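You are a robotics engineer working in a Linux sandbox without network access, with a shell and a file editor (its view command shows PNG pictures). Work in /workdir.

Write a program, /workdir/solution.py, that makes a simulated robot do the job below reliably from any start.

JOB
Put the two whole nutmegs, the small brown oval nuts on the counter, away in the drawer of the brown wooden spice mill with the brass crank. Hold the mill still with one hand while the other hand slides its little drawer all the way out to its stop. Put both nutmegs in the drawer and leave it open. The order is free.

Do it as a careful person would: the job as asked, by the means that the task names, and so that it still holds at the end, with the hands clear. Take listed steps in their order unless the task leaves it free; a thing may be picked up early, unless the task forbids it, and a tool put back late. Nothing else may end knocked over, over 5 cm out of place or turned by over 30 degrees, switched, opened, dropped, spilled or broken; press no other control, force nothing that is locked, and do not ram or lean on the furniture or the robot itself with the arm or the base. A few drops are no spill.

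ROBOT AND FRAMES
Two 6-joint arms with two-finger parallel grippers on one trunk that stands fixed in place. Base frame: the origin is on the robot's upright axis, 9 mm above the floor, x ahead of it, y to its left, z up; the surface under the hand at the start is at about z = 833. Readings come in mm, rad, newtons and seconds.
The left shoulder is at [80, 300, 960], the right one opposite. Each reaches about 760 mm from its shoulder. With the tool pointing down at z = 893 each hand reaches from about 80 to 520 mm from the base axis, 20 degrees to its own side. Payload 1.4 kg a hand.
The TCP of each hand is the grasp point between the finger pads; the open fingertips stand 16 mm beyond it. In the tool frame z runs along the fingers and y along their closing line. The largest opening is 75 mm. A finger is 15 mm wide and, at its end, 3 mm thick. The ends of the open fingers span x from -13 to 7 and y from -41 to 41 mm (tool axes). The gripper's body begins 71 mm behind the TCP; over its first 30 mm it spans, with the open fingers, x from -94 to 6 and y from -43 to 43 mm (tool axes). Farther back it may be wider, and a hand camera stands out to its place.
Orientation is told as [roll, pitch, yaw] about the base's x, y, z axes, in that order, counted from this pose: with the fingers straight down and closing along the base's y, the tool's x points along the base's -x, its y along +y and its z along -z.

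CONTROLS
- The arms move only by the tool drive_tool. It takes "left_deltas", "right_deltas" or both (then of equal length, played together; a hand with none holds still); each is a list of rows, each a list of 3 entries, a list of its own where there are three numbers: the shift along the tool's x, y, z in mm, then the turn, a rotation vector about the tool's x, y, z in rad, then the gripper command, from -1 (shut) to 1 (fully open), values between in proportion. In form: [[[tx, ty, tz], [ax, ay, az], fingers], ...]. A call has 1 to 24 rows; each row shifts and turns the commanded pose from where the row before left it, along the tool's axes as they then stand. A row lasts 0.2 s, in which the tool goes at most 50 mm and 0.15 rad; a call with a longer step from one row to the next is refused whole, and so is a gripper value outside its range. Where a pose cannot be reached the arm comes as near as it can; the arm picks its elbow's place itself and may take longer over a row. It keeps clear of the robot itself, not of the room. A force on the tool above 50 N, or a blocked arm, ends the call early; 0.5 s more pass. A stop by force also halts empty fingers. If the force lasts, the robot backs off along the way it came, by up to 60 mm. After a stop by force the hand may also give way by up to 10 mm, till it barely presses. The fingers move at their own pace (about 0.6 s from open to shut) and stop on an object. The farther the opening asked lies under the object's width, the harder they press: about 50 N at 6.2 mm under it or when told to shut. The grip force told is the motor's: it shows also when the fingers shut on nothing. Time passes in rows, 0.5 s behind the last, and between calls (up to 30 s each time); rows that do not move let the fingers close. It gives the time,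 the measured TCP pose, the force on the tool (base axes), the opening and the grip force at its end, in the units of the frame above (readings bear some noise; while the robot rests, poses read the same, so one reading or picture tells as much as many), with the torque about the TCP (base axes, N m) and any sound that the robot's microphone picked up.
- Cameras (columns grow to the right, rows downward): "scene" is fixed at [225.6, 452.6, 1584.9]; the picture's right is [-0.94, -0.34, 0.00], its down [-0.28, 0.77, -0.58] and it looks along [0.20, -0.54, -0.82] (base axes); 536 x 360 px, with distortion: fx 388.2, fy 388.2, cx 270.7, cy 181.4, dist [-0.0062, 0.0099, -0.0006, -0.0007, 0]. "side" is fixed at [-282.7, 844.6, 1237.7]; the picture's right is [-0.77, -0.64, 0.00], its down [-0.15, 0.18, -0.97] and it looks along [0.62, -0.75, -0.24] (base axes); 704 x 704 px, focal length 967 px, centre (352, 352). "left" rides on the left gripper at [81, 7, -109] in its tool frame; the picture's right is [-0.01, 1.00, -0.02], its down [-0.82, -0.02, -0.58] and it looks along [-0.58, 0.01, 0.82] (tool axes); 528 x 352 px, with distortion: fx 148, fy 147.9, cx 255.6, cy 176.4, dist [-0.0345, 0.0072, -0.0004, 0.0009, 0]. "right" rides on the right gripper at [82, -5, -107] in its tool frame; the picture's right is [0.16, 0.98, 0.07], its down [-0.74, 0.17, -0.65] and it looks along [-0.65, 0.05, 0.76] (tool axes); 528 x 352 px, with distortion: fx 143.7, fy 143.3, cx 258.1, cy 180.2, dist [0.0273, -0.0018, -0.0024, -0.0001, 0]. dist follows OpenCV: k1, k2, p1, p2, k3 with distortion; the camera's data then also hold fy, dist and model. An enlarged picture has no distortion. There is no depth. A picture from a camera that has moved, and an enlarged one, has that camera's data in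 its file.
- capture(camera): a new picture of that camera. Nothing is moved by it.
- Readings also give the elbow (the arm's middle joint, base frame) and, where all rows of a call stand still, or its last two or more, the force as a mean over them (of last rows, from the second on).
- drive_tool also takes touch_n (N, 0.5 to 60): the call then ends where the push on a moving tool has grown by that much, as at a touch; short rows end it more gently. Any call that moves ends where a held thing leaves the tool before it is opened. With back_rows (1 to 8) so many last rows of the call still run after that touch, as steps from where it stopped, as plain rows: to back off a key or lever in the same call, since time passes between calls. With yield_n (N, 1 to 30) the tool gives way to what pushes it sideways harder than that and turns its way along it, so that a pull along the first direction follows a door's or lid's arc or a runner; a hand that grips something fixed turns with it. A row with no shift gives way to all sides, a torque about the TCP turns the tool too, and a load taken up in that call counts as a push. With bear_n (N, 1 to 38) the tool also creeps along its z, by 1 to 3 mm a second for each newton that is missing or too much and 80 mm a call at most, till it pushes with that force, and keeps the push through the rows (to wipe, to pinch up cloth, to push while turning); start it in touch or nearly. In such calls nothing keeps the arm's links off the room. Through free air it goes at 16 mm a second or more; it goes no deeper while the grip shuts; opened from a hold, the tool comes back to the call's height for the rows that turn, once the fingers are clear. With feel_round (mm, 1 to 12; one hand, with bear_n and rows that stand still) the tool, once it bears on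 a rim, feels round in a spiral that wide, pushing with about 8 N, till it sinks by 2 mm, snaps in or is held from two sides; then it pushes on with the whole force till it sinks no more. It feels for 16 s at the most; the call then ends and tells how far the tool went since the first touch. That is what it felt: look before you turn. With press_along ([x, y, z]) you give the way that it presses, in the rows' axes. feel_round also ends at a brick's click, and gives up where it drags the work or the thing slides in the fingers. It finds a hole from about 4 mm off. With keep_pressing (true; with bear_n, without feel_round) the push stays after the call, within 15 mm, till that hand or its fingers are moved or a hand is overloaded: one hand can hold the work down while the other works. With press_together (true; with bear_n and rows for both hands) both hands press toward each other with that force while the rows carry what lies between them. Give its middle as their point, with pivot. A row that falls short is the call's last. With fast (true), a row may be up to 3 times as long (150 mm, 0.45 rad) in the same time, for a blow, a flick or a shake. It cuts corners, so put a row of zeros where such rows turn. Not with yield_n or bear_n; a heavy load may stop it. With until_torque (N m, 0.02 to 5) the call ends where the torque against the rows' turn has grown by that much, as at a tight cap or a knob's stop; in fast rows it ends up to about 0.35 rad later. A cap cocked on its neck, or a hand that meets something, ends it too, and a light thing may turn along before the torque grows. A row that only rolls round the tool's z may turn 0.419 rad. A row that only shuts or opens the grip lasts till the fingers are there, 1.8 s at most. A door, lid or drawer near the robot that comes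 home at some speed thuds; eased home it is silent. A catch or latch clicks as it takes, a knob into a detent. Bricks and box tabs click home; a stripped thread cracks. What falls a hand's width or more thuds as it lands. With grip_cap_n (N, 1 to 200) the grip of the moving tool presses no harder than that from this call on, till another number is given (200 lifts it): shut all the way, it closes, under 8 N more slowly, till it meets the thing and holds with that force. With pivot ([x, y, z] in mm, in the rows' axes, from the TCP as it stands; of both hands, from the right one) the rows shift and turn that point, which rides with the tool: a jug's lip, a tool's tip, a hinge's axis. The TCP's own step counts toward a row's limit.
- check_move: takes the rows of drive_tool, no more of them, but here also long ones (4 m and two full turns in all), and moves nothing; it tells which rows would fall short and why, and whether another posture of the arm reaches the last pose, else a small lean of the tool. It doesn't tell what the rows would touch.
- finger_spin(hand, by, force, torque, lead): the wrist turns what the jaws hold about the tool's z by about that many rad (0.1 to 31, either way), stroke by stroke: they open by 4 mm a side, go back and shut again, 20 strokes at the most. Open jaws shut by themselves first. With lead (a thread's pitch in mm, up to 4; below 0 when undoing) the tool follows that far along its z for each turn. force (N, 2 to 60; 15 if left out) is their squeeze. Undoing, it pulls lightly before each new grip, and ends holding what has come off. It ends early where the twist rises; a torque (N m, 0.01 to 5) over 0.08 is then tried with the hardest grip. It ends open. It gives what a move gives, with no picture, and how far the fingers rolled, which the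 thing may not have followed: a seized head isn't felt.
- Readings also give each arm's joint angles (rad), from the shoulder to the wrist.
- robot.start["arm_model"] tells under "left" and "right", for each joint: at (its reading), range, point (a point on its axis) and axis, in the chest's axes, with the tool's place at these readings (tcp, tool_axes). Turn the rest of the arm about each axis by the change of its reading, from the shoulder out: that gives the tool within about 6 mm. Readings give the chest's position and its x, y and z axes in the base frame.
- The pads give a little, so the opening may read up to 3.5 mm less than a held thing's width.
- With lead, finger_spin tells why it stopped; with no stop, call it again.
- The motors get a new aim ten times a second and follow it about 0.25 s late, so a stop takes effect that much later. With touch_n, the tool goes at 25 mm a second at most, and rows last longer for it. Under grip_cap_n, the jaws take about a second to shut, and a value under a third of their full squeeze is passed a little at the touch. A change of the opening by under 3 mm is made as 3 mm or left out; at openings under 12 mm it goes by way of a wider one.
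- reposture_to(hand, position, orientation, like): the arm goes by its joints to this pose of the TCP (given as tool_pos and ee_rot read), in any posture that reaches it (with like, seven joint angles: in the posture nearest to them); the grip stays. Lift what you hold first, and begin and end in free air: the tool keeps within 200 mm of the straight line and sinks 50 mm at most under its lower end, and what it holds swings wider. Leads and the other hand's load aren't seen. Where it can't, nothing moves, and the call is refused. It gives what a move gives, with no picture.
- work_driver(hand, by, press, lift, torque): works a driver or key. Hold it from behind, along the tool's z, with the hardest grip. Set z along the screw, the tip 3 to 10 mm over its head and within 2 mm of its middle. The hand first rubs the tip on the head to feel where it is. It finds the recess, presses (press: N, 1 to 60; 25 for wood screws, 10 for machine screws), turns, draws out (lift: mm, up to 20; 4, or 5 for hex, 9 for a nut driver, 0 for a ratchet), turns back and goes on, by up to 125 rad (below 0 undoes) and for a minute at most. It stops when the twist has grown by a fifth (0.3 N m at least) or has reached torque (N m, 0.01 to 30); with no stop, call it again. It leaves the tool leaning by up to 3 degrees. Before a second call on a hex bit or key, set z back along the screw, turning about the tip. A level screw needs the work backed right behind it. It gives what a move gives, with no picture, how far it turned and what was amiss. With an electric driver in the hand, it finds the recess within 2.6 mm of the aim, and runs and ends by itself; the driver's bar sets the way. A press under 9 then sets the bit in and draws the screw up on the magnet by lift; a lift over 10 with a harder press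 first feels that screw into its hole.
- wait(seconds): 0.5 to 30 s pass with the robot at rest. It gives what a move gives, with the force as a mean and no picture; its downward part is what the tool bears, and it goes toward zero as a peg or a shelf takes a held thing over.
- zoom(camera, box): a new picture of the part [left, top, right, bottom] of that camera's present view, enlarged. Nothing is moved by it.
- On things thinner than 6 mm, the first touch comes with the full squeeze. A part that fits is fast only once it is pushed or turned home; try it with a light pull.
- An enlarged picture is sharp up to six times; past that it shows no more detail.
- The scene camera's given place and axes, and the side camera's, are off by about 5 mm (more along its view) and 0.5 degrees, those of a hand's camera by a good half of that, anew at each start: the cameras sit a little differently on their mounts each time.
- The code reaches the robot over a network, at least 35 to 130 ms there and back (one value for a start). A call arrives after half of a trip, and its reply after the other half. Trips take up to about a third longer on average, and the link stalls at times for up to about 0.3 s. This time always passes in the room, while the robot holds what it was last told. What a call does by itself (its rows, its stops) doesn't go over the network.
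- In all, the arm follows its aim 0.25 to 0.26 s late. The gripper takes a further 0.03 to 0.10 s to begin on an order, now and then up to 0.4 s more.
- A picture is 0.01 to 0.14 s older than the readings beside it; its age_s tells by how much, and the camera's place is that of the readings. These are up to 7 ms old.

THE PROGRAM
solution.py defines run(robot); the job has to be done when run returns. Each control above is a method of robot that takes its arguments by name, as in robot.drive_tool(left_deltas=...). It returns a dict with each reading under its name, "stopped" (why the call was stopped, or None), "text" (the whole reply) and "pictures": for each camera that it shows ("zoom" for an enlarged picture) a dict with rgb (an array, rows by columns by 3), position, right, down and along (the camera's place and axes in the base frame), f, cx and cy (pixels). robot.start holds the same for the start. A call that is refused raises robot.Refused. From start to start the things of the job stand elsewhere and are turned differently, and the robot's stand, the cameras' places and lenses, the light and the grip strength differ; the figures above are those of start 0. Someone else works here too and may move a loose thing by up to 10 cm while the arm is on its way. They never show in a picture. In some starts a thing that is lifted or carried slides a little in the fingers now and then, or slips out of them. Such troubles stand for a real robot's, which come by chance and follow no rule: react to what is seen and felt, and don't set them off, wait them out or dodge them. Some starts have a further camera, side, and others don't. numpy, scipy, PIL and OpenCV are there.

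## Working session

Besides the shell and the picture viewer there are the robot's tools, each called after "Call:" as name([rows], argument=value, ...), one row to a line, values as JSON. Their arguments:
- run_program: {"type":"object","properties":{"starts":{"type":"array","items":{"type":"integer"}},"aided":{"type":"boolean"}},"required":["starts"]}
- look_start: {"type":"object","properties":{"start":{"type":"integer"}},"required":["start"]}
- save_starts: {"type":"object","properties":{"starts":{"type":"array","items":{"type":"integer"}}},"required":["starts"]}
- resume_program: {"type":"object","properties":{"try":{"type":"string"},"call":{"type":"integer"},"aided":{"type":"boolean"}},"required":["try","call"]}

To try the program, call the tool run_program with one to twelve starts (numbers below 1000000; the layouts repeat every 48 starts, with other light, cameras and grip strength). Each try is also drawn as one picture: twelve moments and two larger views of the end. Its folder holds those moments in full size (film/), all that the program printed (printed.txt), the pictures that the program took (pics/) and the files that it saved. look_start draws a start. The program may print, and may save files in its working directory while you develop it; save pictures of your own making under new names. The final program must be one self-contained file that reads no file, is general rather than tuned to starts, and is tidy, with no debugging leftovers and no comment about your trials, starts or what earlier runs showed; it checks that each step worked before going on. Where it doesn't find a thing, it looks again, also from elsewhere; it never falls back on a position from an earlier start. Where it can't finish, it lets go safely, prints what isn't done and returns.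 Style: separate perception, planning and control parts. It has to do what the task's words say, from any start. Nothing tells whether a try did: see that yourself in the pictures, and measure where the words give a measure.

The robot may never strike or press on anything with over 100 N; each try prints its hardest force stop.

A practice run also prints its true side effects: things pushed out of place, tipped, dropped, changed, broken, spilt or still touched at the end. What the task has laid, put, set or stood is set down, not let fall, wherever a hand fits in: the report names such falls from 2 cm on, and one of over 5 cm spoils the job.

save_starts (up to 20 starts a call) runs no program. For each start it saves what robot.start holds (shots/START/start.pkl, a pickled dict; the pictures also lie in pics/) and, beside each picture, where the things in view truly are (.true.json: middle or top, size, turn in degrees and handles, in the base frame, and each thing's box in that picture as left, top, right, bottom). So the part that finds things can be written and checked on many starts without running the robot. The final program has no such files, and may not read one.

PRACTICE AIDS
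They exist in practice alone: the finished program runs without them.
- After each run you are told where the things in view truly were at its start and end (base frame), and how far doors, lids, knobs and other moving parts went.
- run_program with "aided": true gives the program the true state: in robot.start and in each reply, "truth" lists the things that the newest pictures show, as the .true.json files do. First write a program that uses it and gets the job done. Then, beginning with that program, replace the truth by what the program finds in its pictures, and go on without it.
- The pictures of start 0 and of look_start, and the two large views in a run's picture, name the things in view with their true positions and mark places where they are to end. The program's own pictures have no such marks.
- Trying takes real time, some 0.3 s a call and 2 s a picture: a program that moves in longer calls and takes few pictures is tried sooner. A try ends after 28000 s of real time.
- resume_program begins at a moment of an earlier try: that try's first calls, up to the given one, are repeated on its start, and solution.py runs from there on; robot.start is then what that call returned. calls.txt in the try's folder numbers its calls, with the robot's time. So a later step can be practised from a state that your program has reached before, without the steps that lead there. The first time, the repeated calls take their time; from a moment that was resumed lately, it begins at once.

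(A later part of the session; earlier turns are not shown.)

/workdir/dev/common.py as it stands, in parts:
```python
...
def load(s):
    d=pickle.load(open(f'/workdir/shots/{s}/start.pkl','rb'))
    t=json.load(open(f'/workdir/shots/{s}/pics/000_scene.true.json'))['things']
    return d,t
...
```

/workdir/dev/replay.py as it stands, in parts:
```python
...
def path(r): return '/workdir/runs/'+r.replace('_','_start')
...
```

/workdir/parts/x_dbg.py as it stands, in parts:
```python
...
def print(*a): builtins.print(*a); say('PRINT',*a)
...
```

View /tmp/p.png

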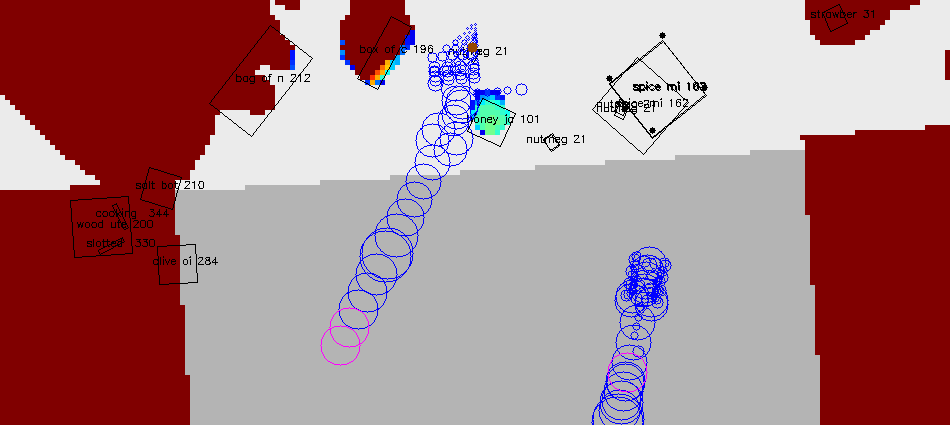

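```bash
cd /workdir && cat dev/t_grip.py; sed -n '/^MAKESHIFT/,$p' parts/p6_path.py; grep -h "approach" runs/020_start183/out.txt
```

```text
"grip geometry on the mill and what the holder bears in a pull"
import sys; sys.path.insert(0,'/workdir/dev')
from replay import *
import inspect
def things(r):
    T=r.get('truth',[]); return T['things'] if isinstance(T,dict) else T
def patch(S):
    f=S.Lookout.drawer; first=[1]
    def g(s,*c):
        r=f(s,*c); fr=inspect.currentframe().f_back
        if fr.f_code.co_name=='pull_to_stop':
            v=fr.f_locals; j=v['self']; w=j.world; m=w.mill(); h=v['hand']; o=S.other(h)
            G=j.grip.poses
            if first: first.pop(); print('  theta %.0f toolx'%np.degrees(S.bearing(G[:3,3])),G[:3,0].round(2),'toolz',G[:3,2].round(2),'grip',j.rig.state[o+'_grip_force'])
            T=w.tool(o); F=j.rig.force(h); K=m.world(S.KNOB+[m.slide,0,0]); c=S.apply(T,[-4,0,5])
            W=-9*m.scale**3*S.UP
            t=(np.cross(K-c,F)+np.cross(m.world([0,0,55])-c,W))/1000
            rel=S.inverse(m.pose)@T; d=S.turn_vector(G[:3,:3].T@rel[:3,:3])
            print('  ',len(S.SPY.log)-1,'gain %4.1f slide %2.0f'%(v['gained'],m.slide),'Fm %3d %3d %3d'%tuple(F@m.pose[:3,:3]),'t(tool) %5.2f %5.2f %5.2f'%tuple(t@T[:3,:3]),'turned %3.0f %3.0f %3.0f'%tuple(np.degrees(d)),'w',w.width[o])
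        return r
    S.Lookout.drawer=g
for a in sys.argv[1:]:
    r,n=a.split(':'); print(r); replay(r,int(n),patch=patch)
MAKESHIFT = -15.0


def fill_in(path, levers, step):
    """Points along a path's legs, at most a step (mm, at the levers) apart."""
    legs = [np.linspace(a, b, int(norm((b - a) * levers) / step) + 2)[1:] for a, b in zip(path, path[1:])]
    return np.concatenate([[path[0]]] + legs)


def find_path(start, goal, levers, clearances, margin, growth, rounds):
    """Waypoints from start to goal that keep a margin in each clearance; from a tight end it grows at a given rate."""
    at_start, at_goal = clearances(np.array([start, goal])).T[..., None] - 2.0
    random = np.random.default_rng(0)

    def free(line):
        from_start, to_goal = norm((line - start) * levers), norm((line - goal) * levers)
        needed = np.minimum(at_start + growth * from_start, at_goal + growth * to_goal)
        return np.all(clearances(line) >= np.minimum(needed, margin), 0)

    def grow(tree, target):
        branch = min(tree, key=lambda nodes: norm((nodes[-1] - target) * levers))
        line = fill_in([branch[-1], target], levers, 12.0)
        count = np.cumprod(free(line)).sum()
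        if count == len(line) or count > 3:
            tree.append(branch + [line[count - 1 if count == len(line) else count - 2]])
        return count == len(line)

    trees = [[start]], [[goal]]
    for attempt in range(rounds):
        near, far = trees[attempt % 2], trees[1 - attempt % 2]
        if grow(far, near[-1][-1]):
            break
        spread = min(50 + 4 * attempt, 220) / levers
        grow(far, start + random.random() * (goal - start) + spread * random.normal(size=len(start)))
    else:
        return None
    path = trees[0][-1] + trees[1][-1][-2::-1]
    for _ in range(30 if len(path) > 2 else 0):
        i, j = np.sort(random.choice(len(path) - 1, 2, replace=False))
        a, b = (path[k] + random.random() * (path[k + 1] - path[k]) for k in (i, j))
        if free(fill_in([a, b], levers, 12.0)).all():
            path = path[:i + 1] + [a, b] + path[j + 1:]
    return path


@dataclass
class Grasps:
    """Tool poses in the axes of a thing, the ways back to where their approaches begin, their merits, and the opening."""
    poses: np.ndarray
    backs: np.ndarray
    merit: np.ndarray
    width: float

    def __getitem__(self, which):
        return Grasps(self.poses[which], self.backs[which], self.merit[which], self.width)

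    def __len__(self):
        return len(self.merit)

    def best(self):
        """The highest merit, makeshifts aside."""
        return self.merit[self.merit > MAKESHIFT].max(initial=-np.inf)

    def before(self, share=1.0):
        return shifted(self.poses, share * self.backs)

    def rated(self, gain, usable):
        """The usable ones with their merit raised, best first."""
        better = replace(self, merit=self.merit + gain)[usable]
        return better[np.argsort(-better.merit)]

    def spread(self, count, apart):
        """So many of the best, leaving out makeshifts and those that are turned nearly as a better one."""
        left, chosen = np.argsort(-self.merit)[:np.sum(self.merit > MAKESHIFT)], []
        while len(left) and len(chosen) < count:
            chosen.append(left[0])
            left = left[np.sum(self.poses[left, :3, :3] * self.poses[left[0], :3, :3], (1, 2)) < 1 + 2 * np.cos(apart)]
        return self[np.array(chosen, int)]

    def clear_of(self, mill, body, touching=(), laden=False):
        """Those whose approach keeps hand and nutmeg off mill and counter; the fingers may touch the parts named."""
        centres, radii = body.hand(self.width)
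        fingers = 2 * len(FINGER)
        radii = radii + np.where(np.arange(len(radii)) < fingers, 1.5 + 0.05 * np.maximum(-centres[:, 2], 0), 5.0)
        if laden:
            centres, radii = np.vstack([centres, IN_HAND]), np.append(radii, 13.5 * mill.scale)
        room = np.full(len(self), np.inf)
        for some in np.array_split(np.arange(len(self)), len(self) // 2000 + 1):
            room[some[(apply(self.poses[some], centres)[..., 2] - radii).min(1) <= 0]] = 0.0
            for share in (0.0, 0.3, 0.65, 1.0):
                some = some[room[some] > 0]
                points = apply(self[some].before(share), centres)
                spare = np.hstack([mill.distance(points[:, :fingers], touching), mill.distance(points[:, fingers:])])
                room[some] = np.minimum(room[some], (spare - radii).min(1))
        return self.rated(ramp(room, 0, 6) - 1, room > 0)


def slanted(slopes, bearings, rolls):
    """Tool poses at the origin that point down by these angles (degrees), along these bearings, with these rolls."""
    slope, toward, roll = np.radians(grid(slopes, bearings, rolls))
    along = np.cos(slope)[:, None] * heading(toward) - np.sin(slope)[:, None] * UP
    return tool_frame(np.zeros(3), along, heading(toward + np.pi / 2)) @ frame(turn(roll[:, None] * UP))


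def rim_grasps(scale, body):
    """Pinching the hopper's wall, one finger inside; at the back, the mill's weight works against the pull."""
    around, lean, side = grid(np.radians(np.arange(0, 360, 6.0)), np.radians(np.arange(-60, 61, 10.0)), [1, -1])
    outward = heading(around)
    down = -np.cos(HOPPER_SLOPE) * UP - np.sin(HOPPER_SLOPE) * outward
    normal = np.cos(HOPPER_SLOPE) * outward - np.sin(HOPPER_SLOPE) * UP
    tangent = np.cross(UP, outward)
    poses = tool_frame(np.zeros(3), np.cos(lean)[:, None] * down + np.sin(lean)[:, None] * tangent, side[:, None] * normal)
    pad = apply(poses, fill_in(np.array(PAD), 1.0, 2.0))
    depth, aside = np.sum(pad * down[:, None], -1), np.sum(pad * tangent[:, None], -1)
    sink = 21.0 * scale - depth.max(1)
    aside[depth + sink[:, None] < 0] = np.nan
    low, high = np.nanmin(aside, 1), np.nanmax(aside, 1)
    hopper = MILL["hopper"]
    rim = scale * (hopper.radii[1] * outward + (hopper.foot[2] + hopper.length) * UP)
    middle = (low + high) / 2 + 4.5 * np.sin(lean)
    poses = shifted(poses, rim - 3.0 * normal + sink[:, None] * down - middle[:, None] * tangent)
    merit = -0.4 * lean ** 2 - 0.2 * (1 + outward[:, 0])
    grasps = Grasps(poses, -55.0 * down, merit, 26.0)[high - low < 46 * scale]
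    return grasps.clear_of(Mill(frame(), scale), body, ("hopper",))


def knob_grasps(scale, body):
    """Pinching the drawer's knob across its rim."""
    poses = slanted(np.arange(15, 91, 6.0), np.arange(60, 301, 8.0), np.arange(0, 360, 6.0))
    poses = poses[np.abs(poses[:, 0, 1]) < 0.12]
    poses = shifted(poses @ frame(position=[2, 0, -6]), scale * KNOB)
    closing = poses[:, :3, 1]
    backs = [0.5, 0, 0.6] - 0.5 * poses[:, :3, 2]
    backs = 45 * unit(backs - closing * np.sum(backs * closing, -1, keepdims=True))
    grasps = Grasps(poses, backs, -2 * np.abs(closing[:, 0]) - 0.4 * closing[:, 2] ** 2, 20 * scale + 16)
    return grasps.clear_of(Mill(frame(), scale), body, ("knob",))


def pick_grasps(scale, body):
    """Pinching a nutmeg whose middle is at the origin, as deep between the pads as the counter allows."""
    slopes = np.concatenate([np.arange(22.5, 50, 2.5), np.arange(50, 91, 8.0)])
    flattest = slanted(np.arange(23, 30, 1.0), np.arange(1, 360, 4.0), np.outer([-1, 1], np.arange(36, 55, 3.0)).ravel())
    poses = np.concatenate([slanted(slopes, np.arange(0, 360, 10.0), np.arange(0, 360, 10.0)), flattest])
    radius, rise = NUTMEG * scale, np.abs(poses[:, 2, :3])
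    inside = (radius - (radius + 3) * rise[:, 1]) / (rise[:, 0] + rise[:, 2])
    corner = np.where(poses[:, 2, :1] < 0, PAD[3], PAD[2])
    held = corner + np.clip(IN_HAND - corner, -inside[:, None], inside[:, None])
    poses = poses @ frame(position=-held)
    centres, radii = body.hand(2 * radius)
    spare = (apply(poses, centres[radii > 3])[..., 2] + radius - radii[radii > 3]).min(1)
    merit = 1.5 * ramp(inside, 1.0, 6) + 0.5 * ramp(spare, 2, 12) - 2.0 - rise[:, 1] - 0.4 * (1 - rise[:, 2])
    backs = 60 * unit(UP - 0.5 * poses[:, :3, 2])
    merit -= 0.4 * ramp(unit((poses @ body.camera)[:, :3, 3] + backs)[:, 2], 0.75, 0.35)
    return Grasps(poses, backs, merit, 20 * scale + 22)[(inside > 1.0) & (spare > 2)]


def roll_grasps(scale, body):
    """Laying the back of the lower finger on a nutmeg whose middle is at the origin, the farther over it the better."""
    poses, width = slanted(np.arange(8, 27, 2.0), np.arange(0, 360, 4.0), [-90, 90]), 50.0
    overlap, below = grid(np.arange(8.0, 27, 3), -np.sign(poses[:, 2, 1]))
    touching = np.stack([-0.15 * overlap, below * (width / 2 + 2.5 + 0.17 * overlap), FINGERTIP - overlap], -1)
    poses = shifted(np.tile(poses, (len(overlap) // len(poses), 1, 1)) @ frame(position=-touching), NUTMEG * scale * UP)
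    centres, radii = body.hand(width)
    spare = (apply(poses, centres)[..., 2] + NUTMEG * scale - radii).min(1)
    return Grasps(poses, 22 * UP - 40 * poses[:, :3, 2], overlap / 10, width)[spare > 10]


def drop_grasps(scale, body):
    """Holding a nutmeg low in the open drawer, on either side of its middle."""
    poses = slanted(np.arange(24, 91, 8.0), np.arange(60, 301, 12.0), np.arange(0, 360, 20.0)) @ frame(position=-IN_HAND)
    out, aside, fall = grid([78.0, 90.0], [-12.0, 0.0, 12.0], [14.0, 20.0, 30.0])
    spots = scale * np.stack([out, aside, np.full_like(out, DRAWER_FLOOR + NUTMEG)], -1) + fall[:, None] * UP
    merit = np.repeat(-0.4 * (fall > 15) - 2.0 * (fall > 25) - 0.5 * (aside == 0), len(poses))
    poses = shifted(poses, spots[:, None]).reshape(-1, 4, 4)
    grasps = Grasps(poses, 58 * scale * unit(UP - 0.3 * poses[:, :3, 2]), merit, 20 * scale + 9)
    return grasps.clear_of(Mill(frame(), scale, TRAVEL), body, laden=True)
  #32 approach right merit -1.7 z[ 0.7  0.6 -0.4] y[-0.7  0.5 -0.5]
  #47 approach left merit -0.3 z[ 0.6 -0.7 -0.4] y[ 0.2  0.6 -0.8]
 #118 approach left merit -2.0 z[ 0.8 -0.3 -0.6] y[0.6 0.7 0.4]
 #134 approach left merit -3.1 z[ 0.8 -0.4 -0.4] y[ 0.5  0.9 -0. ]
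 #153 approach left merit 0.1 z[ 1.   0.1 -0.2] y[-0.2 -0.  -1. ]
 #180 approach left merit 2.2 z[ 1.   0.2 -0.1] y[-0.1 -0.  -1. ]
 #210 approach left merit -3.5 z[ 0.9 -0.2 -0.4] y[0.5 0.6 0.7]
 #224 approach left merit -3.4 z[ 0.9 -0.2 -0.4] y[0.3 1.  0. ]
```

```bash
cd /workdir && cat > dev/t_leans.py <<'EOF'
"each lift of the mill: grip lean, width, squeeze, size, outcome"
import glob,re,pickle,numpy as np,os
from scipy.spatial.transform import Rotation
rows=[]
for f in sorted(glob.glob('/workdir/runs/0*/out.txt')):
    r=f.split('/')[-2]
    if int(r[:3])<16 or not os.path.exists(f[:-7]+'log.pkl'): continue
    L=open(f).read().split('\n'); log=None; cur=None
    for i,l in enumerate(L):
        m=re.search(r'approach (\w+) merit (\S+) z\[(.*?)\] y\[(.*?)\]',l)
        if m and 'take_mill' in L[i-1]: cur=dict(r=r,h=m[1],lifts=0,slip='')
        if cur and 'lift_mill' in l:
            if not cur['lifts']:
                log=log or pickle.load(open(f[:-7]+'log.pkl','rb')); n=int(l.split()[0][1:]); h=cur['h']
                R=[R for nm,k,R in log[:n+1] if nm=='drive_tool'][-1]
                A=Rotation.from_euler('xyz',R[h+'_ee_rot']).as_matrix()*[-1,1,-1]
                cur.update(n=n,lean=np.degrees(np.arctan2(-A[2,0],-A[2,2])),w=R[h+'_width'],g=R[h+'_grip_force'],s=R[h+'_tool_pos'][2]/955,t=R['t']); rows.append(cur)
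            cur['lifts']+=1
        if cur and 'PRINT' in l and ('left the tool' in l or 'mill slipped' in l): cur['slip']='SLIP@'+l.split()[0]
        if 'release_mill' in l: cur=None
for c in sorted(rows,key=lambda c:c['lean']): print('%s#%d %.0f w%.1f g%.0f s%.2f x%d %s'%(c['r'].replace('_start','_'),c['n'],c['lean'],c['w'],c['g'],c['s'],c['lifts'],c['slip']),end=' | ')
EOF
python dev/t_leans.py
```

```text
016_103#259 -2 w5.0 g55 s1.03 x1  | 017_126#45 11 w5.4 g52 s1.01 x2  | 017_126#227 20 w5.1 g52 s1.02 x1  | 016_99#256 26 w5.1 g53 s1.16 x1  | 016_99#101 27 w5.4 g53 s1.16 x1  | 023_248#51 27 w4.9 g53 s1.05 x2  | 016_104#41 28 w5.2 g54 s1.05 x2  | 016_104#234 28 w5.2 g54 s1.05 x1  | 023_250#51 28 w5.1 g57 s1.06 x2  | 020_181#86 29 w4.1 g52 s1.17 x2  | 019_48028#44 30 w5.0 g60 s1.16 x2  | 023_250#221 31 w5.1 g58 s1.07 x1  | 019_38411#45 37 w5.2 g55 s1.16 x2  | 019_28803#252 37 w5.2 g53 s1.16 x1  | 016_99#44 37 w4.8 g53 s1.16 x1 SLIP@#59 | 023_248#242 38 w5.3 g54 s1.05 x1  | 020_184#142 38 w5.5 g60 s1.16 x2  | 017_130#228 38 w5.1 g55 s1.02 x1  | 017_130#48 39 w4.5 g55 s1.02 x2  | 019_48028#259 39 w4.8 g60 s1.16 x1  | 020_164#322 39 w5.4 g52 s1.16 x1  | 018_139#48 40 w4.4 g54 s1.14 x2  | 016_110#40 40 w5.3 g57 s1.18 x1 SLIP@#42 | 020_187#88 40 w5.5 g54 s1.14 x2  | 017_124#46 40 w4.8 g60 s1.16 x2  | 019_43220#46 40 w5.5 g52 s1.16 x2  | 016_110#83 40 w5.5 g57 s1.18 x2  | 019_9614#43 41 w5.5 g57 s1.18 x2  | 016_114#46 41 w5.8 g58 s1.17 x2  | 020_187#258 42 w4.2 g54 s1.15 x1  | 018_143#41 43 w5.4 g53 s1.14 x2 SLIP@#144 | 020_147#46 44 w5.7 g53 s1.17 x2  | 019_28803#47 44 w6.0 g53 s1.17 x2  | 023_253#351 47 w5.9 g57 s1.16 x1  | 020_184#90 47 w6.2 g59 s1.16 x1 SLIP@#104 | 020_172#308 48 w6.2 g60 s1.16 x1  | 020_147#238 48 w5.1 g53 s1.16 x1  | 020_155#47 48 w6.3 g55 s1.16 x2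  | 023_253#46 49 w5.9 g57 s1.16 x2  | 017_124#241 49 w5.9 g59 s1.16 x1  | 016_116#226 49 w6.3 g52 s1.15 x1  | 019_19237#291 49 w6.4 g52 s1.16 x1  | 020_164#89 50 w5.9 g52 s1.16 x2  | 017_134#42 50 w6.4 g57 s1.13 x2  | 020_172#90 50 w6.2 g60 s1.16 x2  | 017_134#211 51 w6.1 g57 s1.13 x1  | 016_116#42 51 w6.3 g52 s1.16 x2  | 020_164#45 51 w6.2 g52 s1.16 x1  | 018_137#46 51 w6.2 g57 s1.16 x2  | 019_14418#46 52 w6.4 g58 s1.18 x2  | 020_191#254 52 w6.4 g53 s1.14 x1  | 020_187#47 52 w6.0 g54 s1.15 x1  | 020_191#43 53 w6.0 g53 s1.14 x2  | 016_99#364 56 w7.1 g53 s1.15 x1  | 023_307#93 57 w7.5 g60 s1.14 x2  | 020_211#49 57 w7.0 g60 s1.14 x2  | 018_163#50 57 w7.0 g60 s1.14 x2  | 023_307#49 57 w7.2 g60 s1.14 x1 SLIP@#52 | 016_115#37 57 w6.8 g60 s1.14 x2 SLIP@#161 | 023_253#460 58 w6.7 g57 s1.16 x1  | 020_172#265 58 w6.6 g60 s1.16 x1  | 017_136#44 58 w7.3 g59 s1.16 x2  | 022_321#147 58 w7.5 g56 s1.17 x1  | 020_184#44 58 w8.2 g59 s1.16 x1  | 023_246#244 59 w7.2 g50 s1.17 x1  | 020_164#277 60 w6.9 g52 s1.15 x1  | 020_184#322 60 w7.8 g59 s1.16 x1  | 020_181#39 60 w8.6 g52 s1.16 x1  | 019_33609#46 61 w7.2 g51 s1.13 x2  | 022_321#252 61 w8.0 g57 s1.17 x1  | 020_172#46 61 w7.4 g60 s1.16 x1  | 018_137#240 61 w6.6 g57 s1.16 x1  | 022_321#53 61 w7.5 g57 s1.17 x1  | 018_177#48 61 w7.0 g57 s1.18 x2  | 019_19237#59 62 w7.7 g52 s1.17 x2  | 020_181#273 63 w7.3 g52 s1.17 x1  | 023_246#47 64 w7.6 g50 s1.17 x2  | 
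```

```bash
cd /workdir && cat parts/p7_plan.py
```

```text
LIFT = 25.0
HIGH_LIFT = 45.0


@dataclass
class Haul:
    """A hand's grip on the mill and the places (x, y, turn) to carry it through; a single one if it stays."""
    hand: str
    grip: Grasps
    places: list
    score: float = 0.0


class Planner:
    """Chooses grasps, places for the mill and collision-free ways from what is known of the scene."""

    def __init__(self, world):
        self.world = world
        self.room = None
        self.nutmegs, self.failed = [], []
        self.caution = 8.0
        self.random = np.random.default_rng(1)
        self.rims = self.knobs = self.picks = self.rolls = self.drops = None

    def prepare(self):
        """List the grasps that suit a mill of the size found."""
        scale, body = self.world.mill().scale, self.world.bodies["left"]
        self.rims, self.knobs, self.picks, self.rolls, self.drops = (
            make(scale, body) for make in (rim_grasps, knob_grasps, pick_grasps, roll_grasps, drop_grasps))

    def solve(self, hand, poses):
        return self.world.bodies[hand].arm.solve(poses)

    def slack(self, hand, joints):
        return self.world.bodies[hand].arm.slack(joints - self.world[hand, "joints"])

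    def nutmeg_distance(self, points, but=None):
        others = [nutmeg for nutmeg in self.nutmegs if but is None or norm(nutmeg - but) > 15]
        return np.min([norm(points - nutmeg) - 13 for nutmeg in others] + [np.full(points.shape[:-1], 999.0)], 0)

    def arm_clearances(self, hand, joints, width, mill, second):
        """Room (mm) that an arm has from the clutter, from mill and counter but for its hand, and from the second arm."""
        centres, radii = self.world.bodies[hand].balls(joints, width)
        large = np.flatnonzero((radii > 10.5) | (radii < 2.2))
        arm, girth = centres[..., CAMERA_BALL:, :], radii[CAMERA_BALL:]
        nearest = [self.room.distance(centres) - radii - self.caution, mill.distance(arm) - girth - 4,
                   2 * (self.room.above(arm) - girth - 2)]
        if second is not None:
            berth = radii[large] + np.where(large == CAMERA_BALL, 26, 10)
            apart = cdist(centres[..., large, :].reshape(-1, 3), second[0][large]) - berth
            nearest.append(apart.min(1).reshape(centres.shape[:-2] + large.shape) - berth)
        return np.array([room.min(-1) for room in nearest])

    def way_to(self, hand, goal, width, laden=False):
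        """Joint waypoints through free air to a posture; a laden hand stays low over the counter if it can."""
        body, mill, second = self.world.bodies[hand], self.world.mill(), self.world.balls(other(hand))
        centres, radii = body.hand(width)

        def clearances(joints):
            points = apply(body.arm.pose(joints), centres)
            near = np.array([mill.distance(points), self.room.above(points), self.nutmeg_distance(points) + 8])
            return np.vstack([self.arm_clearances(hand, joints, width, mill, second), (near - radii).min(-1) - 4,
                              500 * self.slack(hand, joints)])

        def kept_low(joints):
            tips = body.arm.pose(joints)[..., :3, 3]
            return np.vstack([clearances(joints), self.room.depth(tips) - 20, 220 - self.room.above(tips)])

        for measure, margin in [(kept_low, 20.0)] * laden + [(clearances, margin) for margin in (28.0, 18.0, 8.0, 0.0)]:
            path = find_path(self.world.joints(hand), goal, JOINT_LEVERS, measure, margin, margin / 100, 250)
            if path is not None:
                return path
        raise Failure(f"the {hand} arm finds no free way")

    def reach(self, hand, grasps, *poses):
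        """The least slack of the joints at each grasp and before it, with the thing at these poses or stacks of poses."""
        return np.min([self.slack(hand, self.solve(hand, pose[..., None, :, :] @ grasps.before(share)))
                       for pose in poses for share in (0, 1)], 0)

    def usable(self, hand, grasps, poses, mill, second=None, count=150):
        """The grasps, out of so many tried, that a hand can take on a thing at each of these poses; best first."""
        slack = self.reach(hand, grasps, *poses)
        grasps = grasps.rated(ease(slack) + tight(200 * (slack - 0.02)), slack > 0.0)
        for failed in self.failed:
            change = inverse(failed) @ poses[0] @ grasps.poses
            alike = (norm(change[:, :3, 3]) < 30) & (np.trace(change, axis1=1, axis2=2) > 2 + 2 * np.cos(0.3))
            grasps = grasps.rated(-0.7 * alike, np.ones(len(grasps), bool))
        if len(grasps) > count:
            grasps = grasps[(np.linspace(0, 1, count) ** 2 * (len(grasps) - count)).astype(int) + np.arange(count)]
        if not len(grasps):
            return grasps
        tools = np.array([pose @ grasps.before(share) for pose in poses for share in (0, 1)])
        room = self.arm_clearances(hand, self.solve(hand, tools), grasps.width, mill, second).min((0, 1))
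        centres, radii = self.world.bodies[hand].hand(grasps.width)
        nutmegs = (self.nutmeg_distance(apply(tools, centres), poses[0][:3, 3]) - radii).min((0, 2))
        return grasps.rated(0.8 * ramp(room, 0, 25) + tight(room) + 0.7 * ramp(nutmegs, -4, 5) - 1.5, room > -4)

    def pick(self, hand, nutmeg, mill=None, count=400):
        """The ways to pick up a nutmeg."""
        mill, place, body = mill or self.world.mill(), frame(position=nutmeg), self.world.bodies[hand]
        grasps = self.usable(hand, self.picks, [place], mill, count=count)
        centres, radii = body.hand(grasps.width)
        room = np.min([mill.distance(apply(place @ grasps.before(share), centres)) - radii for share in (0, 1)], (0, 2))
        lines = nutmeg + np.linspace(-0.2, 0.8, 16)[:, None] * (grasps.before(0.6) @ body.camera)[:, None, :3, 3]
        sight = np.minimum(mill.distance(lines), self.nutmeg_distance(lines, nutmeg)).min(-1)
        return grasps.rated(0.5 * ramp(room, 5, 20) + tight(room - 5) + 0.8 * ramp(sight, 0, 16) - 1.3, room > 1)

    def rolling(self):
        """A nutmeg that can be rolled nearer, with the hand and the touch for it; None if there is none."""
        touches = [(nutmeg, hand, self.usable(hand, self.rolls, [frame(position=nutmeg)], self.world.mill()))
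                   for nutmeg in self.nutmegs for hand in HANDS if self.room.depth(nutmeg) > 110]
        touches = [(nutmeg, hand, grasps[0]) for nutmeg, hand, grasps in touches if len(grasps)
                   and self.world.mill().distance(nutmeg + grasps[:1].before(2)[:, :3, 3])[0] > 110]
        return max(touches, key=lambda touch: touch[2].merit, default=None)

    def free_picks(self, nutmegs):
        """Those of the nutmegs that can be picked up with the mill out of the way, each with either hand's grasps."""
        gone = replace(self.world.mill(), pose=frame())
        picks = [{hand: self.pick(hand, nutmeg, gone).spread(8, 0.4) for hand in HANDS} for nutmeg in nutmegs]
        return [(nutmeg, grasps) for nutmeg, grasps in zip(nutmegs, picks) if any(map(len, grasps.values()))]

    def unhindered(self, hand, nutmeg, grasps, places):
        """For places of the mill, roughly the merit of the best of these picks that it leaves room for."""
        scale, best = self.world.mill().scale, np.full(len(places), -np.inf)
        centres, radii = self.world.bodies[hand].balls(self.solve(hand, shifted(grasps.poses, nutmeg)), grasps.width)
        for merit, points in zip(grasps.merit, centres):
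            low = points[:, 2] - radii < self.world.counter() + 170 * scale
            room = (cdist(places[:, :2], points[low, :2]) - radii[low]).min(1) - 60 * scale
            best = np.maximum(best, merit - 3 * ramp(room, 30, -10))
        return best

    def drop(self, hand, mill, taken=(), count=150):
        """The ways to set a nutmeg into the open drawer, preferably away from the spots taken."""
        spots = apply(self.drops.poses, IN_HAND)
        crowded = sum(3.5 * ramp(norm((spots - spot)[:, :2]), 24, 4) ** 2 for spot in taken)
        return self.usable(hand, replace(self.drops, merit=self.drops.merit - crowded), [mill.pose], mill, count=count)

    def pull(self, hand, mill, second, count=60):
        """The ways to take the knob and pull it beyond the drawer's stop."""
        poses = [mill.pose @ frame(position=[out * mill.scale, 0, 0]) for out in (mill.slide, TRAVEL + 8)]
        return self.usable(hand, self.knobs, poses, mill, second, count)

    def grips(self):
        """The ways to take the mill where it stands, for each hand that has any."""
        mill = self.world.mill()
        grips = {hand: self.usable(hand, self.rims, [mill.pose], mill, count=400) for hand in HANDS}
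        return {hand: grips[hand] for hand in HANDS if len(grips[hand])}

    def foreseen(self, mill):
        """A planner for the time when the mill is like this."""
        later = copy.copy(self)
        later.world = self.world.varied()
        later.world.put_mill(mill.pose)
        later.world["works"] = [mill.slide, mill.crank]
        return later

    def pose_at(self, places, lift=0.0):
        """The mill's poses at places (x, y, turn)."""
        places = np.asarray(places)
        return frame(turn(places[..., 2:] * UP), places * [1, 1, 0] + (self.world.counter() + np.asarray(lift))[..., None] * UP)

    def borne(self, places):
        """Whether the counter bears the mill at these places."""
        safe = min(42 * self.world.mill().scale, self.room.proven - 1)
        return self.room.depth(np.asarray(places) * [1, 1, 0]) > safe

    def mill_clearance(self, poses, mill):
        """Room (mm) that the mill has, at these poses, from clutter, nutmegs and the arms' bases."""
        centres, radii = mill.bulk()
        points = apply(poses, centres)
        bases = [norm((points - body.arm.base)[..., :2]) - 110 for body in self.world.bodies.values()]
        return (np.min([self.room.distance(points) - 5, self.nutmeg_distance(points), *bases], 0) - radii).min(-1)

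    def crowding(self, places, mill):
        """What it costs that the mill, at these places, is in the way of picking up the nutmegs."""
        centres, radii = mill.bulk()
        return 1.5 * ramp((self.nutmeg_distance(apply(self.pose_at(places), centres)) - radii).min(-1), 45, 10)

    def carry_way(self, hand, grip, goal, rounds):
        """Places through which a hand can carry the mill to a goal; None if there are none."""
        mill, second = self.world.mill(), self.world.balls(other(hand))
        start = place_of(mill.pose)
        if goal is None:
            return [start]

        def clearances(places):
            poses = self.pose_at(places, np.where(self.borne(places), LIFT, HIGH_LIFT))
            joints = self.solve(hand, poses @ grip.poses)
            return np.vstack([self.arm_clearances(hand, joints, 6.0, replace(mill, pose=frame()), second),
                              self.mill_clearance(self.pose_at(places, 10.0), mill), 300 * self.slack(hand, joints)])

        short = wrap(goal[2] - start[2])
        for change in (short, short - 2 * np.pi * np.sign(short))[:1 + (abs(short) > 2)]:
            path = find_path(start, np.array([*goal[:2], start[2] + change]), PLACE_LEVERS, clearances, 15.0, 0.07, rounds)
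            if path is not None:
                return path
        return None

    def places_for(self, hand, slide):
        """Free places that a hand might bring the mill to, and what the trip to each costs."""
        mill = replace(self.world.mill(), slide=slide)
        steps = np.concatenate([np.arange(-850.0, -60, 45), np.arange(-60, 61, 30), np.arange(85, 851, 45)])
        change = np.stack(grid(steps, steps, np.radians(np.arange(-180, 180, 15))), -1)
        places = place_of(mill.pose) + change
        away = norm(places[:, :2] - self.world.bodies[hand].arm.base[:2])
        near = (away > 270) & (away < 680) & (places[:, 0] > 100)
        places, change = places[near], change[near]
        room = self.mill_clearance(self.pose_at(places), mill)
        overhang = 1.5 * ramp(self.room.depth(places * [1, 1, 0]) / mill.scale, 80, 40) + 3.5 * ~self.borne(places)
        cost = (1.0 + norm(change[:, :2]) / 300 + np.abs(change[:, 2]) / 2.5 + overhang + 0.5 * ramp(room, 40, 15)
                + self.crowding(places, mill))
        return places[room > 15], cost[room > 15]

    def promise(self, hand, grasps, *poses):
        """For stacks of a thing's poses, the merit of the best of these grasps that is within reach."""
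        best = np.full(len(poses[0]), -np.inf)
        near = np.flatnonzero(norm(poses[0][:, :2, 3] - self.world.bodies[hand].arm.base[:2]) < 800)
        for part in np.array_split(near, len(near) // 1000 + 1):
            slack = self.reach(hand, grasps, *(pose[part] for pose in poses))
            best[part] = np.where(slack > 0.05, grasps.merit + ease(slack), -np.inf).max(1, initial=-np.inf)
        return best

    def hauls(self, hand, grips, places, gain):
        """Trips to places of a given gain, the most promising first, each with the grips that last through it."""
        lifts = np.where(self.borne(places), LIFT, HIGH_LIFT)
        aloft = replace(grips, backs=grips.backs * 0.01, merit=grips.merit - twisting(grips.poses))
        some = np.argsort(-gain)[:min(4000, np.isfinite(gain).sum())]
        score = gain[some] + self.promise(hand, grips.spread(50, 0.2), self.pose_at(places[some], lifts[some] - 45))
        while np.isfinite(score.max(initial=-np.inf)):
            k = some[score.argmax()]
            score[norm(offset(places[some], places[k]) * PLACE_LEVERS) < 60] = -np.inf
            mill = replace(self.world.mill(), pose=self.pose_at(places[k], 0 if lifts[k] == LIFT else HIGH_LIFT))
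            lasting = self.usable(hand, grips if lifts[k] == LIFT else aloft, [mill.pose], mill)
            yield k, mill, replace(lasting, backs=55 * unit(lasting.backs)).spread(4, 0.35)

    def first_possible(self, plans, sources, patience=None):
        """The best plan (score, hand, grip, place or None) that has a way, if any; the sources give further ones."""
        def candidates():
            tried = []
            for _ in range(12):
                plans.extend(plan for source in sources for more in islice(source, 12) for plan in more)
                plans.sort(key=lambda plan: -plan[0])
                yield from ((plan, 40) for plan in plans[:16])
                tried += plans[:16]
                del plans[:16]
            yield from ((plan, 400) for plan in tried[:8])

        for (score, hand, grip, place), rounds in islice(candidates(), patience):
            way = self.carry_way(hand, grip, place, rounds)
            if way is not None:
                return Haul(hand, grip, way, score)
        return None

    def holding(self, grips, patience=None):
        """With which of these grips of each hand the mill is to be held, and where, so that the other can pull the drawer."""
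        def holds(hand, some, mill, place, cost):
            holders = (self.world.bodies[hand].balls(joints, 6.0) for joints in self.solve(hand, mill.pose @ some.poses))
            pulls = [self.pull(other(hand), mill, holder).best() for holder in holders]
            return [(some.merit[k] + pulls[k] - cost, hand, some[k], place) for k in np.flatnonzero(np.isfinite(pulls))]

        def elsewhere(hand):
            places, cost = self.places_for(hand, TRAVEL)
            poses = self.pose_at(places, np.where(self.borne(places), 0, HIGH_LIFT))
            gain = self.promise(other(hand), self.knobs.spread(40, 0.3), poses) - cost
            for k, mill, lasting in self.hauls(hand, grips[hand], places, gain):
                yield holds(hand, lasting, mill, places[k], cost[k])

        plans = [plan for hand in grips for plan in holds(hand, grips[hand].spread(10, 0.3), self.world.mill(), None, 0)]
        sources = [elsewhere(hand) for hand in grips if all(plan[0] < -1.6 for plan in plans)]
        return self.first_possible(plans, sources, patience)

    def turnings(self, hand, grips):
        """Short trips on the counter that turn the mill by various angles."""
        places, cost = self.places_for(hand, self.world.mill().slide)
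        angles = np.degrees(offset(places, place_of(self.world.mill().pose))[:, 2]).round()
        for angle in (45, -45, 90, -90, 135, -135):
            gain = np.where((angles == angle) & self.borne(places), -cost, -np.inf)
            trips = islice(self.hauls(hand, grips, places, gain), 3)
            plans = [(some.merit[n] - cost[k], hand, some[n], places[k]) for k, _, some in trips for n in range(len(some))]
            yield from filter(None, [self.first_possible(plans, [], min(len(plans), 6))])

    def opening(self, grips, may_turn):
        """The next trip towards opening the drawer, and whether it only turns the mill for a safer grip."""
        direct = self.holding(grips, 48 if may_turn else None)
        choices = [(direct.score, direct, False)] if direct else []
        if may_turn and not (direct and self.borne(direct.places[-1])):
            for trip in (trip for hand in grips for trip in self.turnings(hand, grips[hand])):
                later = self.foreseen(replace(self.world.mill(), pose=self.pose_at(trip.places[-1])))
                sequel = later.holding(later.grips(), 16)
                choices += [(0.5 * trip.score + sequel.score, trip, True)] if sequel else []
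        if not choices:
            raise Failure("no way was found to hold the mill with one hand and pull its drawer with the other")
        return max(choices, key=lambda choice: choice[0])[1:]

    def parking(self, grips, home, nutmegs):
        """A trip, with one of these grips, to where these nutmegs can be put in, or towards home if there are none."""
        now, picks = self.world.mill(), self.free_picks(nutmegs)
        change = np.stack(grid(np.arange(-24.0, 25, 12), np.arange(-24.0, 25, 12), np.radians([-12, -6, 0, 6, 12])), -1)
        near = (home + change)[(norm(change[:, :2]) < 28) & self.borne(home + change)]
        near_cost = (norm((near - home) * PLACE_LEVERS) / 80 + self.crowding(near, now)
                     + 0.06 * np.maximum(15 - self.mill_clearance(self.pose_at(near), now), 0)
                     + 0.03 * np.maximum(25 + 60 * now.scale - self.room.depth(near * [1, 1, 0]), 0))

        def stowing(drop, pick):
            return sum(np.max([drop[hand] + pick(hand, nutmeg, grasps[hand]) for hand in HANDS if len(grasps[hand])], 0)
                       .clip(-12) for nutmeg, grasps in picks)

        def worth_at(place):
            mill = replace(now, pose=self.pose_at(place))
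            return stowing({hand: self.drop(hand, mill).best() for hand in HANDS},
                           lambda hand, nutmeg, _: self.pick(hand, nutmeg, mill, 100).best())

        def trips(hand):
            more, trip = self.places_for(hand, now.slide)
            left, present = (norm(offset(places, home) * PLACE_LEVERS) for places in (more, place_of(now.pose)))
            useful = self.borne(more) & (bool(picks) | (left < present - 60))
            places = np.vstack([near, more[useful]])
            cost = np.append(near_cost, (trip if picks else trip + 3 + left / 100)[useful])
            gain = -cost
            if picks:
                drop = {name: self.promise(name, self.drops.spread(40, 0.3), self.pose_at(places)) for name in HANDS}
                gain += stowing(drop, partial(self.unhindered, places=places))
            for k, _, lasting in self.hauls(hand, grips[hand], places, gain):
                worth = (worth_at(places[k]) if picks and len(lasting) else 0.0) - cost[k]
                yield [(lasting.merit[n] + worth, hand, lasting[n], places[k]) for n in range(len(lasting))]

        return self.first_possible([], [trips(hand) for hand in grips])

    def errand(self):
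        """The nutmeg to take next, the hand for it, and the spot to lay it on if the other hand is to put it in."""
        drop = {hand: self.drop(hand, self.world.mill()).best() for hand in HANDS}
        plans = []
        for nutmeg in self.nutmegs:
            pick = {hand: self.pick(hand, nutmeg).best() for hand in HANDS}
            direct = [(pick[hand] + drop[hand], nutmeg, hand, None) for hand in HANDS]
            giver = max(HANDS, key=pick.get)
            relayed = pick[giver] + drop[other(giver)] - 1.0
            plans += direct
            if relayed - 0.4 > max(plan[0] for plan in direct):
                merit, spot = self.handover(nutmeg)
                plans.append((relayed + merit, nutmeg, giver, spot))
        best = max(plans, key=lambda plan: plan[0], default=[-np.inf])
        return best[1:] if np.isfinite(best[0]) else None

    def handover(self, nutmeg, hands=HANDS):
        """The merit and place of the best free spot to lay a nutmeg on, within reach of these hands."""
        spots = np.stack(grid(np.arange(0.0, 720, 30), np.arange(-840.0, 841, 30), nutmeg[2:]), -1)
        room = np.min([self.room.depth(spots) - 20, self.room.distance(spots), self.world.mill().distance(spots) - 20,
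                       self.nutmeg_distance(spots, nutmeg) + 10], 0)
        spots, room = spots[room > 45], room[room > 45]
        gain = (0.5 * ramp(room, 45, 110) - 0.5 - norm(spots - nutmeg) / 1500 - ramp(self.room.bareness(spots), 1, 0)
                - sum(ramp(norm(spots - failed[:3, 3]), 90, 50) for failed in self.failed))
        some = self.picks.spread(150, 0.4)
        promise = gain + sum(self.promise(hand, some, frame(position=spots)) for hand in hands)
        rated = [(gain[k] + sum(self.pick(hand, spots[k]).best() for hand in hands), spots[k]) for k in np.argsort(-promise)[:6]]
        return max(rated, key=lambda entry: entry[0], default=(-np.inf, nutmeg))

    def clearing(self):
        """The nutmeg that the drawer would come out over, the hand to take it aside, and the spot; None if there is none."""
        later = self.foreseen(replace(self.world.mill(), slide=TRAVEL))
        for nutmeg in self.nutmegs:
            now, then = (planner.world.mill().distance(nutmeg[None])[0] for planner in (self, later))
            if then < min(45, now - 10):
                pick = {hand: self.pick(hand, nutmeg).best() for hand in HANDS}
                giver = max(HANDS, key=pick.get)
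                taker = max(HANDS, key=lambda hand: later.drop(hand, later.world.mill()).best() + (hand == giver))
                merit, spot = later.handover(nutmeg, sorted({giver, taker}))
                if np.isfinite(pick[giver] + merit):
                    return nutmeg, giver, spot
        return None

    def rest(self, hand, eye):
        """A drawn-in posture that leaves the mill in sight from a place."""
        mill = self.world.mill()
        joints = np.tile(DRAWN_IN, (9, 1))
        joints[:, 0] = np.linspace(-0.8, 0.8, 9)
        centres, radii = self.world.bodies[hand].balls(joints, FULL_OPENING)
        room = (np.minimum(self.room.distance(centres), mill.distance(centres)) - radii).min(1)
        room = np.minimum(room, (cdist(centres.reshape(-1, 3), self.world.balls(other(hand))[0]).reshape(9, -1)).min(1) - 80)
        sight = (norm(np.cross(centres - eye, unit(mill.world([0, 0, 70]) - eye))) - radii) / norm(centres - eye)
        outward = joints[:, 0] * np.sign(self.world.bodies[hand].arm.base[1])
        return joints[np.argmax(3 * ramp(room, 0, 90) + ramp(sight.min(1), 0, 0.2) - 0.5 * np.abs(outward - 0.2))]

    def viewpoint(self, hand, lens, target, used):
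        """A posture whose camera looks steeply down on a target and its surroundings, from none of the places used."""
        body, mill = self.world.bodies[hand], self.world.mill()
        joints = self.random.uniform([-1.6, -0.6, 0.45, 0.6, -1.2, -1.85], [1.6, 0.6, 1.5, 1.65, 1.2, 1.85], (12000, 6))
        cameras = body.arm.pose(joints) @ body.camera
        ring = heading(np.arange(8) * np.pi / 4)
        points = target + np.vstack([ring[::2] * 80, [190 * UP], ring * 170, ring * 300])
        shown = lens.shows(lens.pixels(apply(inverse(cameras), points)), 12)
        sight = cameras[:, :3, 3] - target
        score = (9 * (self.slack(hand, joints) > 0.12) + 2 * shown[:, :5].mean(1) + shown[:, 5:].mean(1) + 1.5 * unit(sight)[:, 2] - ramp(norm(sight), 330, 200)
                 - norm((joints - self.world.joints(hand)) * JOINT_LEVERS) / 2500
                 - sum(0.6 * ramp(norm(cameras[:, :3, 3] - eye), 250, 0) for eye in used))
        joints = joints[np.argsort(-score)[:600]]
        centres, radii = body.balls(joints, FULL_OPENING)
        room = np.minimum(self.arm_clearances(hand, joints, FULL_OPENING, mill, self.world.balls(other(hand))).min(0),
                          (np.minimum(mill.distance(centres), self.room.above(centres) + 30) - radii).min(1))
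        return joints[np.argmax(np.minimum(room, 55))]


def ease(slack):
    """What a posture loses in merit for being near the joints' limits."""
    return 1.2 * np.sqrt(ramp(slack, 0.02, 0.25)) - 1.2


def tight(room):
    """What a grasp loses in merit for lacking some mm of the room wanted."""
    return np.where(room > 0, 0.0, MAKESHIFT + room)


def twisting(grips):
    """What a grip on the hanging mill loses in merit because the pull would turn the rim out of the fingers."""
    return np.abs(unit(grips[:, :2, 3])[:, 1]) * (1.5 + 1.5 * np.maximum(grips[:, 0, 2], 0))


def place_of(pose):
    return np.array([*pose[:2, 3], bearing(pose[:3, 0])])


def offset(places, origin):
    """The shift and the shorter turn from one place to others."""
    change = places - origin
    change[..., 2] = wrap(change[..., 2])
    return change
```

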